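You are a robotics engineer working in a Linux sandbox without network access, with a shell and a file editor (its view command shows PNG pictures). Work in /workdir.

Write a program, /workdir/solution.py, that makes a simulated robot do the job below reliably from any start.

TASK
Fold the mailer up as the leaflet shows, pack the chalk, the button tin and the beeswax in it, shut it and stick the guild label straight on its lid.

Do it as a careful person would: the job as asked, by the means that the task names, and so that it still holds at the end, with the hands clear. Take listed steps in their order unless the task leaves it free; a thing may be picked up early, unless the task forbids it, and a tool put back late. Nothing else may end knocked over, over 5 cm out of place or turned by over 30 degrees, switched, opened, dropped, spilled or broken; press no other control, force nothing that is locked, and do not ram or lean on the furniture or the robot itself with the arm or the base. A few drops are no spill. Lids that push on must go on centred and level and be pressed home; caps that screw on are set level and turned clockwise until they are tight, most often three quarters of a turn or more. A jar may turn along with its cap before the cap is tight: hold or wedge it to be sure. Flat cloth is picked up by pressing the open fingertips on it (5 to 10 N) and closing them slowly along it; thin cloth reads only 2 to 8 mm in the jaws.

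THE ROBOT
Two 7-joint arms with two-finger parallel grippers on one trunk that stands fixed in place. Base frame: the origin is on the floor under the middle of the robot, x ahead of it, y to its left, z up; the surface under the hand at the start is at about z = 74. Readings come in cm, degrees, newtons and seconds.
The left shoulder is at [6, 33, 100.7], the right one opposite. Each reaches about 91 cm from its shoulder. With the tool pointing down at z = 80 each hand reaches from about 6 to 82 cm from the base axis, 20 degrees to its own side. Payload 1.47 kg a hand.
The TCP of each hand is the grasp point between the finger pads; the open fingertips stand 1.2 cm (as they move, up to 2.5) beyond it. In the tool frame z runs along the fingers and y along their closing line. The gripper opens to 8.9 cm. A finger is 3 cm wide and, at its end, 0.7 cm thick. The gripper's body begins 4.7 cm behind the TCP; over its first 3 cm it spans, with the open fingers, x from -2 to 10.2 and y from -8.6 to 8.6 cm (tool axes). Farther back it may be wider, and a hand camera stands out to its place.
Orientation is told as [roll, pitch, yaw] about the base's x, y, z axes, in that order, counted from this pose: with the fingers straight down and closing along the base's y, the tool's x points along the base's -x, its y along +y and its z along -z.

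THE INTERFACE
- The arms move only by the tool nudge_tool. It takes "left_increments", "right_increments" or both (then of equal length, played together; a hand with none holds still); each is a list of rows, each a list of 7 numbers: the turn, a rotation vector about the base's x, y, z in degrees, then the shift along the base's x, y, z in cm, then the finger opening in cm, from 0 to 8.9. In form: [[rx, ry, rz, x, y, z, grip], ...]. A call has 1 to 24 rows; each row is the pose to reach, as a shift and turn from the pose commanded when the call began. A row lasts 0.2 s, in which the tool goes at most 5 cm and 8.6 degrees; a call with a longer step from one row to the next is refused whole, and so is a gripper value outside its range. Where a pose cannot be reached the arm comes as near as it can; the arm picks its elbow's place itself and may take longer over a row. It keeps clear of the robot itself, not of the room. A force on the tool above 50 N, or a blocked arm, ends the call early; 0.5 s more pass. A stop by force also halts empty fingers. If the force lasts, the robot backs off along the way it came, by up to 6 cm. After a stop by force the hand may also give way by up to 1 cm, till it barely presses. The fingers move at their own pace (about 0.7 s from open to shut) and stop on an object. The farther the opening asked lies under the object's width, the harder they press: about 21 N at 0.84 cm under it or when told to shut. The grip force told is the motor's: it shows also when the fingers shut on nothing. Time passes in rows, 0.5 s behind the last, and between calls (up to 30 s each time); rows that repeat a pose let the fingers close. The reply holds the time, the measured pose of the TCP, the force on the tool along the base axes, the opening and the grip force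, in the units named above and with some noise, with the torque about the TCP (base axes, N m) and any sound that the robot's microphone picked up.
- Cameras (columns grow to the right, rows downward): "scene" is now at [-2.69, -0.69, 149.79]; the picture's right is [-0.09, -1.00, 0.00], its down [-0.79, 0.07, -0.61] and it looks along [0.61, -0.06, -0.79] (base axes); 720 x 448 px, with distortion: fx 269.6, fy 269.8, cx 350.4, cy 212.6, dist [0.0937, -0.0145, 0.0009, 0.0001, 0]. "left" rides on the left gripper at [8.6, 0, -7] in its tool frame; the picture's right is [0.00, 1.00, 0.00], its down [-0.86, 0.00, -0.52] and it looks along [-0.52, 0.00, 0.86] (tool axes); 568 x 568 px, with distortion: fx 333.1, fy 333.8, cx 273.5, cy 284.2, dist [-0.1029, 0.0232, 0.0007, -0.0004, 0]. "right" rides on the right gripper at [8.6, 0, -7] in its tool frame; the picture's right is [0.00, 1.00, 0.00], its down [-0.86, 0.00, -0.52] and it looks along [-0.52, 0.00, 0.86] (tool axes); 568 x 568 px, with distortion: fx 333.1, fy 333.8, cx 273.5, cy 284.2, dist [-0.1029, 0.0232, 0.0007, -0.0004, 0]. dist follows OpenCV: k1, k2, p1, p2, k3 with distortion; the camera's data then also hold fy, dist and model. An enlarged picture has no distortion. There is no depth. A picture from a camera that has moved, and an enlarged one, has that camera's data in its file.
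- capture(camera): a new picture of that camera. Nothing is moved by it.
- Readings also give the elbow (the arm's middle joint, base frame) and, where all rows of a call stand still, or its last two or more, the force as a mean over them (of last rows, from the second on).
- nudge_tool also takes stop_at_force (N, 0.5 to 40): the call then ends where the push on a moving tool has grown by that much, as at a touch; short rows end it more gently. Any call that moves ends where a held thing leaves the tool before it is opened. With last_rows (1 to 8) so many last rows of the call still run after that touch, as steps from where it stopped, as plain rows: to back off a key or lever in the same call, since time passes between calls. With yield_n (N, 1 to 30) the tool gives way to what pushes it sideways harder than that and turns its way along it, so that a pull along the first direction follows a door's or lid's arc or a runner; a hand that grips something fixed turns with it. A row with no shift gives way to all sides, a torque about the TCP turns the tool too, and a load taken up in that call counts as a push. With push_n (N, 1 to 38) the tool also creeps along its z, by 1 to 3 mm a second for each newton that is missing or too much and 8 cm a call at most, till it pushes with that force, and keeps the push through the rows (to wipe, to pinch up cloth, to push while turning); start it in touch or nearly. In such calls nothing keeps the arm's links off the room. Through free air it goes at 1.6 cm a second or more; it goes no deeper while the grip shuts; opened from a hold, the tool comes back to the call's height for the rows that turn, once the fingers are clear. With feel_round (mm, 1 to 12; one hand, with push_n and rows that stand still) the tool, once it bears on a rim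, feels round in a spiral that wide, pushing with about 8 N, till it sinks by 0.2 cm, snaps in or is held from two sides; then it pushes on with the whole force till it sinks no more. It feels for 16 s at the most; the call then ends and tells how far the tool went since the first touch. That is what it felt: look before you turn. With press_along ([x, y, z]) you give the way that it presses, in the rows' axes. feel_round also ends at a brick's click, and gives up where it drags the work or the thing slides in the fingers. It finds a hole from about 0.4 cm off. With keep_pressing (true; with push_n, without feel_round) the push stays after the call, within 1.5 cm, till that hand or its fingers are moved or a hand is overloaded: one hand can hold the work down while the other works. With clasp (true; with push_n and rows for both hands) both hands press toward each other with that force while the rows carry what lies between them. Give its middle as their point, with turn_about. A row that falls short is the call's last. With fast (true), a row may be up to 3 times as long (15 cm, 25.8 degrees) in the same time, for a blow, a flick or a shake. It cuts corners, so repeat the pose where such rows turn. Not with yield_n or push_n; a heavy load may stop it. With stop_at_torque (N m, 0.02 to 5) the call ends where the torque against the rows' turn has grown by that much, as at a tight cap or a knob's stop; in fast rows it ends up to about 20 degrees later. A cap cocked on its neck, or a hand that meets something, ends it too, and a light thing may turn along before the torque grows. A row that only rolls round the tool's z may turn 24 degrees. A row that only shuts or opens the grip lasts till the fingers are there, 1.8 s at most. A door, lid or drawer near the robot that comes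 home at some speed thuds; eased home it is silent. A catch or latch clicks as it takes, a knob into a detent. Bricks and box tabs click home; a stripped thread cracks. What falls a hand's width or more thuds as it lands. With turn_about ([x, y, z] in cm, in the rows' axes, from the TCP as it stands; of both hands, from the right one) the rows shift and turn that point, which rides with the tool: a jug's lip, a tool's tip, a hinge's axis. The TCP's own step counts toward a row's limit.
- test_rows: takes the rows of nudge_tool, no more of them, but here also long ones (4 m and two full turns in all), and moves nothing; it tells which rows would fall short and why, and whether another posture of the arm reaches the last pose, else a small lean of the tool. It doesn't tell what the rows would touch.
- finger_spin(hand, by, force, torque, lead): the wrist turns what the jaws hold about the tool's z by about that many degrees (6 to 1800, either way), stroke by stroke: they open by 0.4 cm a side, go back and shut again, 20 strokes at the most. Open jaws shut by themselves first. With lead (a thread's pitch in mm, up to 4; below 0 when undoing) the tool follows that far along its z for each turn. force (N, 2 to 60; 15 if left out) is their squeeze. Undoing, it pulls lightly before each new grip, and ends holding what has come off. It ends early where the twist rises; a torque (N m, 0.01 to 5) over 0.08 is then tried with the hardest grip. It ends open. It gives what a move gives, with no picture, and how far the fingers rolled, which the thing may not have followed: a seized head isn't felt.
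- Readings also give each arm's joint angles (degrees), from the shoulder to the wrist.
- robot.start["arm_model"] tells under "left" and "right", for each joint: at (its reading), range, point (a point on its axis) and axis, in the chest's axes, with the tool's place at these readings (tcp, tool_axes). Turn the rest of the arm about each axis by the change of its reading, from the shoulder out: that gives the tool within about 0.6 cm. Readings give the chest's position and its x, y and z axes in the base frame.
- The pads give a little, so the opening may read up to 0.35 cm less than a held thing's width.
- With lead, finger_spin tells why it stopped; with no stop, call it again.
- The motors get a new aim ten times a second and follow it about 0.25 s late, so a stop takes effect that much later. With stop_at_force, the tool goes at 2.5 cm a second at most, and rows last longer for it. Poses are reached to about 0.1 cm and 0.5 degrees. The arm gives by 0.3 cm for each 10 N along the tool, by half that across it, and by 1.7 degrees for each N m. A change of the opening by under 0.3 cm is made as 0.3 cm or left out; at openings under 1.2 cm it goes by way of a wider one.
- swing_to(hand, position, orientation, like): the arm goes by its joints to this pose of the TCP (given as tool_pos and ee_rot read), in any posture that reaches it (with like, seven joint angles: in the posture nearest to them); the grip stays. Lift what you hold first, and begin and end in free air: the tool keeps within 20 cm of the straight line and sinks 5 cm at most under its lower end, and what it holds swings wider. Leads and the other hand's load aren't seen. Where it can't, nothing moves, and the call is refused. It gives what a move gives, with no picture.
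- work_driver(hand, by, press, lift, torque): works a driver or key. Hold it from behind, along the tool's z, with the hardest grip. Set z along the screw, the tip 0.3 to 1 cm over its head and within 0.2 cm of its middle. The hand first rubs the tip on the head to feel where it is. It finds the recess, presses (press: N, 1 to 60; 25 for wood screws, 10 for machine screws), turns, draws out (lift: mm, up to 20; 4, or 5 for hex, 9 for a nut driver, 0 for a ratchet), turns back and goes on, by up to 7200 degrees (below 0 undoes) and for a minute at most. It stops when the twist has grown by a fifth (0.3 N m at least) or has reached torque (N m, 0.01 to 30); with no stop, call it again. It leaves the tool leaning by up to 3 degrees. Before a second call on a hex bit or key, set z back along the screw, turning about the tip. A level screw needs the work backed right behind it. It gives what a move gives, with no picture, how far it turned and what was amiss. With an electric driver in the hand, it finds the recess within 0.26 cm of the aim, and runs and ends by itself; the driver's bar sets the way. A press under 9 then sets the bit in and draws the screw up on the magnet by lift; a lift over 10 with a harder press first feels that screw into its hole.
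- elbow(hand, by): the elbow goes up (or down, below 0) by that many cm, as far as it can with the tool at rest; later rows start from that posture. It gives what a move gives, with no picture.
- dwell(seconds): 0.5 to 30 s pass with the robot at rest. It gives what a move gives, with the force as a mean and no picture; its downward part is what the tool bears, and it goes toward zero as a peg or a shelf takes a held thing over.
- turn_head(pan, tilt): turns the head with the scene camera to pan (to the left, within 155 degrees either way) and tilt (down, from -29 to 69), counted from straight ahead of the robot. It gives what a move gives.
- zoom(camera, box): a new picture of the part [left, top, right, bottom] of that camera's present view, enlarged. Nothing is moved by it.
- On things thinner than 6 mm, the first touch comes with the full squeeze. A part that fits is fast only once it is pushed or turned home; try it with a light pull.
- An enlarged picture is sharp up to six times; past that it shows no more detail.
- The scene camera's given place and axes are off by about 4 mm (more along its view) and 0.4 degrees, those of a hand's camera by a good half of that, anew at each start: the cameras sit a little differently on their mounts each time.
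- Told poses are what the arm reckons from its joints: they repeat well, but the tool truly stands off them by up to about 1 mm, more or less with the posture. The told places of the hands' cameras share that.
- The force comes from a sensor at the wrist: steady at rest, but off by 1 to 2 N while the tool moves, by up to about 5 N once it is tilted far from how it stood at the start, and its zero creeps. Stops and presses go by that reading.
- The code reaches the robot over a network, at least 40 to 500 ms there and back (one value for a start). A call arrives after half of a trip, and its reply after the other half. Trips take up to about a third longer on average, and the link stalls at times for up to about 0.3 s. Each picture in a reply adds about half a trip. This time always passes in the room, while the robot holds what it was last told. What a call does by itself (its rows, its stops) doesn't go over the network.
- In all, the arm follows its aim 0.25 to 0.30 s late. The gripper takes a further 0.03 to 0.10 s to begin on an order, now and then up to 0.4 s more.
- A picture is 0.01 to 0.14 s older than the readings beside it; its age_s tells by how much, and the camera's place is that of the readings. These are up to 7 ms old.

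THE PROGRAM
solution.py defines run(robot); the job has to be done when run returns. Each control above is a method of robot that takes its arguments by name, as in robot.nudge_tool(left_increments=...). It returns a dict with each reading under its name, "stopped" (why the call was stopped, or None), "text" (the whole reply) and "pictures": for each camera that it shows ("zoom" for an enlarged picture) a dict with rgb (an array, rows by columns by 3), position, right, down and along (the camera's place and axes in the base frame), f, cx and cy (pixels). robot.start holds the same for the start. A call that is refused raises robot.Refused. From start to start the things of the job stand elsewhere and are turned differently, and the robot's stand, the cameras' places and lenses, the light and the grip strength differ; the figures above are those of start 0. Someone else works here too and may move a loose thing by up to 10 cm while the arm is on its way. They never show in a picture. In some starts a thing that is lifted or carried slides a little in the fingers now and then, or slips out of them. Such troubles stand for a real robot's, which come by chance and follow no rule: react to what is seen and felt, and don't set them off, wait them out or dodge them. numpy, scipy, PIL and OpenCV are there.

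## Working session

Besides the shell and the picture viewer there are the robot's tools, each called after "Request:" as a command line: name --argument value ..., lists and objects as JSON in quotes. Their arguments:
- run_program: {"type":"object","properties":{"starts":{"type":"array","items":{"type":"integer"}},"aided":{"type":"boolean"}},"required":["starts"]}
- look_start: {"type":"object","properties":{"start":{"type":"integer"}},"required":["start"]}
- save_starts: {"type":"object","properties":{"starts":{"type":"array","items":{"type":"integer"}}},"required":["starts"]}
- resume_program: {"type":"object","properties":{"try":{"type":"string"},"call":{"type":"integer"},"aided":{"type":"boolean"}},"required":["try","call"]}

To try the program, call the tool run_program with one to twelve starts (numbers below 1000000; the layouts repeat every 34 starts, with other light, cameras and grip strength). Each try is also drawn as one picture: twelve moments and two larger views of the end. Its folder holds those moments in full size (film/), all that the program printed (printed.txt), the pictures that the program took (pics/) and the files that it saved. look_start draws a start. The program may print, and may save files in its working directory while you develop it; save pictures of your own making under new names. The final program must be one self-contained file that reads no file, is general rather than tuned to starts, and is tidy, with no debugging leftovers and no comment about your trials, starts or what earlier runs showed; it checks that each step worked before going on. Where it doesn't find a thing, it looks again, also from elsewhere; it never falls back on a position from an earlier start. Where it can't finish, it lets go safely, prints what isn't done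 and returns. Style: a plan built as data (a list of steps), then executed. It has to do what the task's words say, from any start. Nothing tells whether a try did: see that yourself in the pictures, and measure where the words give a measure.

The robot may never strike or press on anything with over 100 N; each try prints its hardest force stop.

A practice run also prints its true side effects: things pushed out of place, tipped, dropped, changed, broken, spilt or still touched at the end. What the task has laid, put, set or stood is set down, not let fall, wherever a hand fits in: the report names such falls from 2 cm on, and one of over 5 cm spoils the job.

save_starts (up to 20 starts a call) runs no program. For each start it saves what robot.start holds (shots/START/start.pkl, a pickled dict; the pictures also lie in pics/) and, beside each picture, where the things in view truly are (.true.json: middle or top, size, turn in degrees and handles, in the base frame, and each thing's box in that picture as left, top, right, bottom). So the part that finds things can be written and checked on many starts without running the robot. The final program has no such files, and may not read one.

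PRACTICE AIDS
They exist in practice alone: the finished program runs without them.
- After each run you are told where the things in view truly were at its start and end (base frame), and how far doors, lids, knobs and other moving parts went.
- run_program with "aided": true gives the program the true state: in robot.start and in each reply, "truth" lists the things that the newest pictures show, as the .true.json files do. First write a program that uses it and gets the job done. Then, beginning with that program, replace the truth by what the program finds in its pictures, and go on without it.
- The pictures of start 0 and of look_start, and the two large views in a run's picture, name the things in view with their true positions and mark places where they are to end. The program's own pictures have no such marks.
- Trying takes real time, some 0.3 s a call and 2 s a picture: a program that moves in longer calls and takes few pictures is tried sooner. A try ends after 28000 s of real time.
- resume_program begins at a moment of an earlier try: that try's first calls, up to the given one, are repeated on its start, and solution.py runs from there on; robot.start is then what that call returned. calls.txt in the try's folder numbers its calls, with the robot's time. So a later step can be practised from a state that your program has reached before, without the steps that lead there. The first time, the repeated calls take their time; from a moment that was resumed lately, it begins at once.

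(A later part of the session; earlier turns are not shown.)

```bash
cd /workdir; sed -n '/== 4/,/== 7/p' runs/067_start2/log.txt | cut -c1-185; grep -h -B3 "== 2" runs/067_start*/log.txt | grep see | cut -c1-100
```

```text
== 4 fold the back wall up call 109
110 t239 sw fold_back_wall:15  l(12.03,20.03,14.79) F(-0,0,0) w0.00 bw=17 fw=78 rfe=-10
111 t242 nu fold_back_wall:15  l(12.03,20.01,16.10) F(-0,0,0) w8.88 bw=17 fw=78 rfe=-10
112 t244 nu fold_back_wall:16  l(3.98,22.12,3.62) F(-0,0,-0) w8.88 bw=16 rfe=-10
113 t249 nu fold_back_wall:17  l(2.02,-5.95,17.71) F(-1,1,0) w8.88 fw=78 lid=10 rfe=-10 tf=3
114 t253 nu fold_back_wall:18  l(4.99,22.49,13.78) F(-0,-0,-0) w0.00 fw=78 rfe=-10
115 t258 nu fold_back_wall:20  l(2.15,3.47,4.14) F(1,3,1) w0.00 bw=118 rfe=-10
116 t260 nu fold_back_wall:22  l(2.01,2.23,2.73) F(2,6,16) w0.00 bw=140 fw=78 lbe=-5 rbe=-6 rfe=-10
117 t264 dw fold_back_wall:23  l(2.01,2.02,2.43) F(2,3,13) w0.00 r(14.31,-0.63,1.25) F(2,-5,22) w4.12 bw=145 fw=78 lbe=-20 rbe=-20 rfe=-10
118 t268 nu fold_back_wall:24  l(18.04,10.97,25.05) F(-0,0,0) w0.00 bw=81 fw=78 rbe=-6 rfe=-10
119 t270 nu fold_back_wall:26  r(14.39,-0.76,2.90) F(-0,0,0) w4.00 bw=81 fw=78 rbe=-6 rfe=-10 >> stopped in row 1 (right hand): the held thing left the tool; the commanded pose is now t
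120 t271 nu fold_back_wall:26  r(14.36,-0.65,3.70) F(0,0,-0) w4.00 bw=81 fw=78 rbe=-6 rfe=-10
121 t273 nu fold_back_wall:27  r(22.00,0.02,13.99) F(0,0,-0) w4.00 rbe=-6 rfe=-10
  see mailer: err [-0.2 -0. ] -0.4 [44.9  1.2] -88.4 {'back': 82} misfit 0.6 | rbe=-6 rfe=-10
== 5 fold the right ears in call 122
123 t276 sw fold_right_ears:4  l(9.77,8.78,27.49) F(-0,0,-0) w0.00 rbe=-6 rfe=-10
124 t278 nu fold_right_ears:4  l(10.16,8.86,27.90) F(-0,0,-0) w7.00 rbe=-6 rfe=-10
125 t279 sw fold_right_ears:4  r(22.03,0.03,13.97) F(-0,0,-0) w4.00 rbe=-6 rfe=-10
126 t281 nu fold_right_ears:4  r(22.00,0.04,13.96) F(0,0,-0) w0.00 rbe=-6 rfe=-10
127 t283 nu fold_right_ears:5  l(4.52,7.57,18.58) F(-0,0,-0) w7.00 bw=81 lbe=-6 rbe=-6 rfe=-10
128 t285 nu fold_right_ears:6  l(4.88,7.70,19.12) F(-0,0,-0) w0.31 bw=81 lbe=-6 rbe=-6 rfe=-10
129 t286 nu fold_right_ears:7  l(4.55,9.43,18.27) F(1,1,3) w0.28 bw=76 lbe=-6 rbe=-6 rfe=-10
  see mailer: err [-0.2  -0.03] -0.1 [44.7   1.17] -88.1 {'back': 77} misfit 0.4 | bw=76 lbe=-6 rbe=-6 rfe=-10
131 t290 nu fold_right_ears:17  r(13.49,-9.04,2.10) F(-0,0,0) w0.00 fw=78 lbe=-6 rbe=-6 rfe=-10
132 t293 nu bend_ear:2  r(7.36,-3.08,2.10) F(1,1,1) w0.00 bw=76 fw=78 rbe=-6 rfe=144
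133 t297 dw bend_ear:3  l(4.54,9.62,18.23) F(1,0,1) w0.28 r(7.37,-3.08,2.10) F(1,1,0) w0.00 bw=75 fw=76 rbe=-6 rfe=140
134 t298 nu bend_ear:4  r(11.09,-3.04,2.16) F(0,0,-0) w0.00 fw=76 rbe=-6 rfe=80
135 t300 nu fold_right_ears:19  r(17.04,-2.06,6.98) F(0,0,-0) w0.00 lbe=-6 rbe=-6 rfe=80
136 t302 nu fold_right_ears:17  r(13.40,9.09,1.80) F(0,1,-0) w0.00 bw=75 rbe=-6 rfe=80 tf=2
137 t306 nu bend_ear:2  r(7.25,3.00,1.89) F(1,-0,-0) w0.00 J7!5 bw=74 rbe=140 rfe=80 tf=2
138 t310 dw bend_ear:3  l(4.56,9.64,18.25) F(1,1,1) w0.28 r(7.29,3.00,1.90) F(1,-1,-0) w0.00 J7!5 bw=74 rbe=140 rfe=80 tf=2
139 t312 nu bend_ear:4  r(11.05,2.93,1.88) F(0,0,-0) w0.00 bw=74 rbe=80 rfe=80 tf=2
140 t314 nu fold_right_ears:19  r(17.05,1.96,7.00) F(0,0,-0) w0.00 lbe=-6 rbe=80 rfe=80 tf=2
141 t315 nu fold_right_ears:20  r(24.00,-0.04,10.01) F(-0,1,0) w0.00 bw=74 lbe=-6 rbe=80 tf=2
  see mailer: err [-0.15 -0.1 ] -0.4 [44.15  1.2 ] -88.4 {'back': 75} misfit 0.3 | bw=74 lbe=-6 rbe=80 tf=2
== 6 roll the right wall in and lock it call 142
143 t318 nu lock_right_wall:2  l(4.54,9.60,24.68) F(-0,0,-1) w0.28 r(24.95,-3.02,1.40) F(0,0,-0) w0.00 bw=72 lbe=-6 rfe=80 tf=-2
144 t319 nu lock_right_wall:3  r(21.43,-3.03,1.37) F(0,0,-0) w0.00 bw=72 lbe=-6 rbe=80 rfe=80 tf=-2
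145 t322 nu lock_right_wall:4  l(4.48,4.90,18.79) F(0,0,2) w0.28 lbe=-6 rbe=80 rfe=80 riw=5 row=11 rwt=6
146 t327 nu raise_outer_wall:8  r(11.05,2.27,11.38) F(1,0,-0) w0.00 bw=88 lid=2 rbe=89 rfe=88 riw=5 row=84 rwt=6
147 t330 nu roll_inner_wall:7  r(10.30,2.36,11.20) F(-0,0,2) w5.60 bw=89 lid=2 rbe=90 rfe=90 riw=10 row=90 rwt=19
148 t333 nu roll_inner_wall:8  r(7.26,2.25,6.27) F(1,0,2) w5.60 bw=89 lid=2 rbe=90 rfe=94 riw=42 row=90 rwt=61
149 t336 nu roll_inner_wall:9  r(7.90,2.17,1.75) F(1,1,2) w3.16 bw=89 fw=77 rbe=89 rfe=91 riw=94 row=89 rwt=63
150 t338 nu roll_inner_wall:11  r(9.01,2.24,1.46) F(1,-1,-0) w0.92 bw=89 lid=2 rbe=90 rfe=90 riw=118 row=90 rwt=61
151 t340 nu lock_right_wall:7  l(4.57,4.84,18.76) F(0,1,4) w0.28 bw=89 lid=2 rbe=90 rfe=90 riw=120 row=90 rwt=59
152 t341 nu lock_right_wall:8  l(4.43,4.74,18.46) F(-0,0,-0) w5.01 bw=89 rbe=90 rfe=90 riw=120 row=90 rwt=59
153 t346 nu lock_right_wall:9  l(4.53,-9.13,4.45) F(0,0,-0) w0.00 bw=89 fw=79 lfe=-10 rbe=90 rfe=90 riw=120 row=90 rwt=59
154 t348 nu lock_right_wall:10  l(4.64,-6.91,4.25) F(2,-5,1) w0.00 bw=89 fw=79 lfe=-10 rbe=90 rfe=90 riw=120 row=90 rwt=60
155 t349 nu seat_tab:4  r(9.29,2.67,2.21) F(5,4,10) w1.09 bw=89 fw=79 lfe=-10 rbe=90 rfe=90 riw=120 row=90 rwt=60
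156 t351 nu seat_tab:4  r(9.22,2.74,2.15) F(5,4,16) w1.09 bw=89 fw=80 lfe=-10 rbe=90 rfe=90 riw=119 row=90 rwt=61
157 t352 nu seat_tab:4  r(9.15,2.79,2.07) F(5,4,19) w1.09 bw=89 fw=80 lfe=-10 rbe=90 rfe=90 riw=117 row=90 rwt=63
158 t354 nu seat_tab:7  r(8.95,2.31,2.49) F(0,0,-0) w3.47 bw=84 fw=81 lfe=-10 rbe=89 rfe=89 riw=105 row=89 rwt=52
159 t357 nu lock_right_wall:12  l(19.98,-5.92,14.02) F(0,0,0) w0.00 r(16.00,-4.02,14.04) F(-0,1,-1) w3.53 bw=82 fw=82 rbe=89 rfe=89 riw=100 row=88 rwt=46
  see mailer: err [ 4.9 -0.2] 14.5 [43.4 -8.6] -80.5 {'lid': -52} misfit 33.6 | bw=82 fw=82 rbe=89 rfe=89 riw=100 row=88 rwt=46
== 7 fold the left ears in call 160
  see mailer: err [-0.3   0.05] 0.0 [48.5   1.95] -90.0 {} misfit 1.2 | 
  see mailer: err [-0.12  0.05] 0.0 [48.68  1.95] -90.0 {} misfit 1.1 | 
  see mailer: err [-0.08 -0.03] 0.2 [46.12  7.78] -89.8 {} misfit 1.4 | 
  see mailer: err [-0.1  -0.05] 0.4 [46.1   7.75] -89.6 {} misfit 1.2 | 
  see mailer: err [-0.27 -0.  ] 0.2 [45.73  1.9 ] -89.8 {} misfit 1.3 | 
  see mailer: err [-0.07 -0.03] 0.3 [45.93  1.87] -89.7 {} misfit 1.4 | 
```

```bash
cd /workdir; ls -d runs/03[89]* runs/04[012]*; sed -n '/def roll/,/^def [a-qt-z]/p' dev/steps.py | head -70
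```

```text
runs/038_start36
runs/039_start36
runs/040_start36
runs/041_start36
runs/042_start36
def roll_side(g,W):
    n=W.h[0]
    def roll(p,G,r=4.3): c,s=cs(p); ai=9.95-.65*cs(max(0,90-p))[0]-r*s+.14*c; return jaw(ai,ai+G,6.3+.65*max(c,0)+r*c+.14*s)
    W.go(roll(10,0),roll(30,0),roll(30,2.8),roll(30,5.6),roll(30,5.6),step=1.5)
    W.go(roll(45,5.6),roll(60,5.6),roll(75,5.6),jaw(4.6,10.2,6.6),jaw(4.5,10.1,5.6),step=1); hint(g,**{n+'wt':60,n+'iw':45}); W.rep('inner level')
    W.go(jaw(4.6,9.8,4.6),jaw(4.9,9.6,3.4),jaw(5.3,9.5,2.2),jaw(5.8,9.5,1.2),jaw(6.3,9.5,.8),step=.6); W.rep('down'); print(chain(g,n),g.r[W.h+'_width'],g.r[W.h+'_grasp_force'])
    W.go(jaw(7.2,9.5,.8),jaw(7.9,9.5,.9),*[jaw(8.62,9.37,.9)]*3,step=.5); hint(g,**{n+'wt':90,n+'iw':90}); W.rep('snug'); print(chain(g,n),g.r[W.h+'_width'],g.r[W.h+'_grasp_force'])
def seat(g,W):
    n=W.h[0]
    for z in (1.0,.6,.3,0,-.3):
        W.go(jaw(8.62,9.37,z,33),step=.25); W.rep(f'z {z}'); print(chain(g,n))
        if W.F()[2]>25: break
    W.go(jaw(8.62,9.37,1.7,33),*[jaw(7.2,10.7,1.7,33)]*2); W.rep('open'); print(chain(g,n))
def ear2(g,W,s,top=150,wall=90,lean=(70,-5,100),z=4.3):
```

```bash
cd /workdir; cut -c1-200 runs/039_start36/printed.txt | head -60; ls dev/e1[0-9].py; grep -l "6\.7" dev/e1*.py
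```

```text
released [8.99, 2.34, 3.02] F [ 0.1 -0.   3.6] bw=91 fw=80 llw=1 lid=1 rfe=90 riw=116 rlw=1 row=90 rwt=64 [45.8, 1.3, 74.1] -89.0 0
   chain 90.2 64.1 115.7 tab a=8.69 z=0.28 0.92 6.4 [('back wall', 90.6), ('front wall', 79.8)]
front [8.97, 2.33, 3.02] F [-0.5  0.1  3.4] bw=90 fw=80 lfe=-17 lid=1 rfe=90 riw=116 rlw=1 row=90 rwt=64 [45.9, 1.4, 74.1] -89.0 0
   chain 90.2 63.9 115.9 tab a=8.70 z=0.28 0.92 7.3 [('front wall', 80.3), ('back wall', 90.5)]
pushed [8.96, 2.34, 3.02] F [-0.5  0.1  3.7] bw=90 fw=90 lfe=-17 lid=0 rfe=90 riw=116 rlw=1 row=90 rwt=64 [45.9, 1.4, 74.2] -89.0 0
   chain 90.3 63.9 115.9 tab a=8.70 z=0.28 0.92 6.6 [('front wall', 89.8), ('back wall', 90.3)]
z 2.3 [8.91, 2.43, 2.64] F [ 0.9 -1.5 10.7] bw=90 fw=90 lfe=-17 lid=0 rfe=90 riw=116 rlw=1 row=90 rwt=64 [45.9, 1.4, 74.1] -89.0 0
   chain 90.3 64.2 115.6 tab a=8.69 z=0.28 0.92 7.2 [('front wall', 89.7), ('back wall', 90.2)]
z 1.8 [8.91, 2.45, 2.37] F [ 2.  -2.  15.1] bw=90 fw=90 lfe=-17 lid=0 rfe=90 riw=109 rlw=1 row=90 rwt=71 [45.9, 1.4, 74.1] -89.0 0
   chain 90.1 70.9 109.2 tab a=8.70 z=0.21 0.92 6.9 [('front wall', 89.7), ('back wall', 90.2)]
   >>  heard: click
z 1.4 [8.9, 2.43, 2.24] F [ 1.9 -3.4 20.7] bw=90 fw=90 lfe=-17 lid=0 rfe=90 riw=100 rlw=1 row=90 rwt=81 [45.9, 1.4, 74.2] -89.0 0
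   chain 89.8 80.7 99.7 tab a=8.70 z=0.10 0.96 7.2 [('front wall', 89.6), ('back wall', 90.0)]
z 1.1 [8.87, 2.44, 2.12] F [ 3.3 -5.2 27.2] bw=90 fw=90 lfe=-17 lid=0 rfe=90 riw=91 rlw=1 row=90 rwt=89 [45.9, 1.4, 74.2] -89.0 0
   chain 89.8 89.2 91.3 tab a=8.70 z=0.00 0.96 7.4 [('front wall', 89.6), ('back wall', 90.0)]
z 0.8 [8.85, 2.44, 2.04] F [ 4.4 -6.5 32.4] bw=90 fw=90 lfe=-17 lid=0 rfe=90 riw=87 rlw=1 row=90 rwt=93 [45.9, 1.4, 74.2] -89.0 0
   chain 89.9 93.4 87.0 tab a=8.69 z=-0.05 0.96 7.6 [('front wall', 89.6), ('back wall', 90.0)]
open 1.5 [8.96, 2.31, 2.5] F [-1.1  0.2 -0.3] bw=90 fw=90 lfe=-17 low=1 lid=0 rfe=89 riw=87 rlw=1 row=90 rwt=92 [45.9, 1.4, 74.1] -90.0 0
   chain 89.5 92.3 87.0 tab a=8.57 z=-0.03 1.48 0.0 [('front wall', 90.1), ('back wall', 89.9)]
open 3.5 [8.96, 2.34, 2.52] F [-1.3  0.2 -0.2] bw=90 fw=90 lfe=-17 low=1 lid=0 rfe=89 riw=87 rlw=1 row=90 rwt=92 [45.9, 1.4, 74.1] -90.0 0
   chain 89.5 92.3 87.0 tab a=8.57 z=-0.03 3.48 0.0 [('front wall', 90.1), ('back wall', 89.9)]
box [45.9  1.4] -89.5 fw=90 lfe=-17 llw=1 low=1 lid=0 rfe=89 riw=87 rlw=1 row=90 rwt=92
dev/e10.py
dev/e11.py
dev/e12.py
dev/e13.py
dev/e14.py
dev/e15.py
dev/e16.py
dev/e17.py
dev/e18.py
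dev/e19.py
```

```bash
cd /workdir; for s in 14 1; do sed -n '/== 6/,/== 7/p' runs/067_start$s/log.txt | cut -c1-165 | tail -15; done;  sed -n '/== 8/,/== 9/p' runs/067_start14/log.txt | cut -c1-165
```

```text
147 t320 nu roll_inner_wall:7  r(10.24,2.38,11.24) F(-1,-0,3) w5.62 bw=89 lid=2 rbe=90 rfe=90 riw=12 row=90 rwt=20
148 t322 nu roll_inner_wall:8  r(7.27,2.24,6.26) F(0,-0,2) w5.59 bw=89 lid=2 rbe=90 rfe=94 riw=43 row=90 rwt=61
149 t326 nu roll_inner_wall:9  r(7.87,2.21,1.80) F(-2,1,3) w3.26 bw=89 fw=77 rbe=89 rfe=90 riw=94 row=89 rwt=63
150 t328 nu roll_inner_wall:11  r(8.98,2.23,1.49) F(-2,-1,0) w1.00 bw=89 lid=2 rbe=90 rfe=90 riw=121 row=90 rwt=58
151 t329 nu lock_right_wall:7  l(4.42,4.82,18.80) F(-1,-0,3) w0.33 bw=89 lid=2 rbe=90 rfe=90 riw=121 row=90 rwt=58
152 t331 nu lock_right_wall:8  l(4.37,4.83,18.59) F(-0,-1,0) w5.03 bw=89 rbe=90 rfe=90 riw=121 row=90 rwt=58
153 t335 nu lock_right_wall:9  l(4.44,-9.04,4.64) F(0,-0,0) w0.00 bw=89 fw=78 lfe=-11 rbe=90 rfe=90 riw=121 row=90 rwt=59
154 t337 nu lock_right_wall:10  l(4.58,-6.96,4.44) F(2,-4,1) w0.00 bw=89 fw=79 lfe=-11 rbe=90 rfe=90 riw=120 row=90 rwt=60
155 t338 nu seat_tab:4  r(9.23,2.60,2.28) F(3,3,11) w1.07 bw=89 fw=79 lfe=-11 rbe=90 rfe=90 riw=120 row=90 rwt=60
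156 t340 nu seat_tab:4  r(9.15,2.65,2.20) F(4,3,17) w1.07 bw=89 fw=79 lfe=-11 rbe=90 rfe=90 riw=119 row=90 rwt=60
157 t341 nu seat_tab:4  r(9.06,2.72,2.13) F(4,3,21) w1.07 bw=89 fw=80 lfe=-11 rbe=90 rfe=90 riw=118 row=90 rwt=62
158 t343 nu seat_tab:7  r(8.98,2.31,2.53) F(-1,0,0) w3.51 bw=85 fw=80 lfe=-11 rbe=89 rfe=89 riw=106 row=89 rwt=50
159 t345 nu lock_right_wall:12  l(19.96,-6.01,13.95) F(-0,-0,0) w0.00 r(15.96,-4.01,14.00) F(-1,0,0) w3.51 bw=82 fw=80 rbe=89 rfe=89 riw=100 row=88 rwt=45
  see mailer: err [4.48 0.52] 14.7 [42.88 -1.98] -81.3 {'lid': -47} misfit 46.2 | bw=82 fw=80 rbe=89 rfe=89 riw=100 row=88 rwt=45
== 7 fold the left ears in call 160
160 t332 nu roll_inner_wall:8  r(7.33,2.32,6.33) F(0,1,2) w5.63 bw=89 lid=2 rbe=90 rfe=95 riw=38 row=90 rwt=64
161 t336 nu roll_inner_wall:9  r(7.99,2.25,1.88) F(0,0,1) w3.11 bw=89 fw=75 rbe=90 rfe=91 riw=99 row=90 rwt=58 >> stopped in row 11 (right hand): the held thing left
162 t337 nu roll_inner_wall:9  r(7.97,2.40,1.61) F(1,-0,3) w3.11 bw=89 fw=76 rbe=89 rfe=90 riw=100 row=89 rwt=58
163 t338 nu roll_inner_wall:11  r(9.01,2.31,1.56) F(0,-1,0) w1.01 bw=89 lid=2 rbe=90 rfe=90 riw=121 row=90 rwt=58
164 t340 nu lock_right_wall:7  l(4.50,4.90,18.77) F(1,0,-1) w0.28 bw=89 lid=2 rbe=90 rfe=90 riw=121 row=90 rwt=57
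165 t341 nu lock_right_wall:8  l(4.39,4.93,18.68) F(0,0,-0) w4.96 bw=89 rbe=90 rfe=90 riw=122 row=90 rwt=57
166 t346 nu lock_right_wall:9  l(4.56,-8.88,4.70) F(0,0,-0) w0.00 bw=89 fw=77 lfe=-7 rbe=90 rfe=90 riw=122 row=90 rwt=57
167 t348 nu lock_right_wall:10  l(4.74,-6.89,4.48) F(3,-4,1) w0.00 bw=89 fw=78 lfe=-7 rbe=90 rfe=90 riw=121 row=90 rwt=58
168 t349 nu seat_tab:4  r(9.29,2.68,2.21) F(2,3,8) w1.20 bw=89 fw=78 lfe=-7 rbe=90 rfe=90 riw=122 row=90 rwt=56
169 t350 nu seat_tab:4  r(9.24,2.73,2.12) F(3,3,15) w1.15 bw=89 fw=78 lfe=-7 rbe=90 rfe=90 riw=122 row=90 rwt=57
170 t352 nu seat_tab:4  r(9.21,2.77,2.04) F(3,2,20) w1.15 bw=89 fw=79 lfe=-7 rbe=90 rfe=90 riw=121 row=90 rwt=58
171 t353 nu seat_tab:7  r(8.94,2.38,2.60) F(-0,0,-0) w3.56 bw=83 fw=79 lfe=-7 rbe=89 rfe=89 riw=106 row=89 rwt=49
172 t356 nu lock_right_wall:12  l(19.96,-5.89,14.12) F(0,-0,-0) w0.00 r(15.96,-3.96,14.00) F(-0,0,-0) w3.56 bw=81 fw=79 rbe=89 rfe=89 riw=98 row=87 rwt=44
  see mailer: err [ 4.7  -0.18] 14.4 [46.4  -8.38] -81.6 {'lid': -50} misfit 38.5 | bw=81 fw=79 rbe=89 rfe=89 riw=98 row=87 rwt=44
== 7 fold the left ears in call 173
== 8 roll the left wall in and lock it call 179
180 t389 nu lock_left_wall:2  l(25.01,-2.98,4.01) F(-1,-1,0) w0.00 r(9.54,-0.51,3.30) F(-0,0,0) w0.93 bw=80 fw=81 rbe=90 rfe=90 riw=119 row=90 rwt=60
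181 t390 nu lock_left_wall:3  l(21.42,-3.05,1.40) F(-0,-1,0) w0.00 bw=80 rbe=90 rfe=90 riw=119 row=90 rwt=60
182 t392 nu lock_left_wall:4  r(8.88,-0.49,3.29) F(1,-3,11) w0.93 bw=80 liw=5 low=11 lwt=6 rbe=90 rfe=90 riw=119 row=90 rwt=61
183 t397 nu raise_outer_wall:8  l(10.95,2.32,11.39) F(0,-1,0) w0.00 bw=80 liw=5 lwt=6 rbe=90 rfe=90 riw=119 row=90 rwt=61
184 t400 nu roll_inner_wall:7  l(10.29,2.45,11.23) F(-0,-2,3) w5.59 lbe=90 liw=12 lwt=20 rbe=90 rfe=90 riw=119 row=90 rwt=61
185 t402 nu roll_inner_wall:8  l(7.15,2.22,6.46) F(-0,-2,4) w5.62 lbe=90 liw=34 llw=-3 low=90 lwt=66 rbe=90 rfe=90 riw=119 row=90 rwt=61
186 t406 nu roll_inner_wall:9  l(7.77,1.85,1.92) F(2,-7,8) w3.44 lbe=90 lfe=90 liw=103 low=90 lwt=63 rbe=90 rfe=90 riw=119 row=90 rwt=61
187 t408 nu roll_inner_wall:11  l(8.85,1.87,1.75) F(2,-8,8) w0.96 lbe=90 lfe=90 liw=118 low=90 lwt=62 rbe=90 rfe=90 riw=119 row=90 rwt=61
188 t409 nu seat_tab:4  l(8.87,1.92,1.86) F(0,-4,5) w0.96 lbe=90 lfe=90 liw=117 low=90 lwt=62 rbe=90 rfe=90 riw=119 row=90 rwt=60
189 t411 nu seat_tab:4  l(8.86,1.93,1.85) F(4,-7,16) w0.96 lbe=90 lfe=90 liw=117 low=90 lwt=62 rbe=90 rfe=90 riw=119 row=90 rwt=60
190 t412 nu seat_tab:4  l(8.85,1.95,1.84) F(6,-9,23) w0.96 lbe=90 lfe=90 liw=117 low=90 lwt=63 rbe=90 rfe=90 riw=119 row=90 rwt=60
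191 t413 nu seat_tab:4  l(8.84,1.98,1.82) F(9,-11,31) w0.96 lbe=90 lfe=90 liw=116 low=90 lwt=64 rbe=90 rfe=90 riw=119 row=90 rwt=60
192 t415 nu seat_tab:7  l(8.94,2.15,2.45) F(-0,-4,-0) w3.48 lbe=89 lfe=89 liw=110 low=89 lwt=56 rbe=90 rfe=90 riw=119 row=90 rwt=60
193 t417 nu lock_left_wall:8  r(8.98,-0.51,3.36) F(-2,-0,0) w3.51 lbe=89 lfe=89 liw=109 low=89 lwt=54 rbe=89 rfe=89 riw=108 row=89 rwt=53
194 t419 nu lock_left_wall:9  l(23.99,-4.04,17.91) F(-1,-1,-0) w3.55 J4!7 r(24.02,-4.05,18.00) F(-1,0,0) w3.51 bw=80 fw=81 lbe=89 lfe=89 liw=97 low=87 lwt=42
  see mailer: err [ 2.58 -3.95] -8.6 [32.08 12.65] -83.6 {'lid': -28} misfit 53.1 | bw=80 fw=81 lbe=89 lfe=89 liw=97 low=87 lwt=42
== 9 pack the button tin call 195
```

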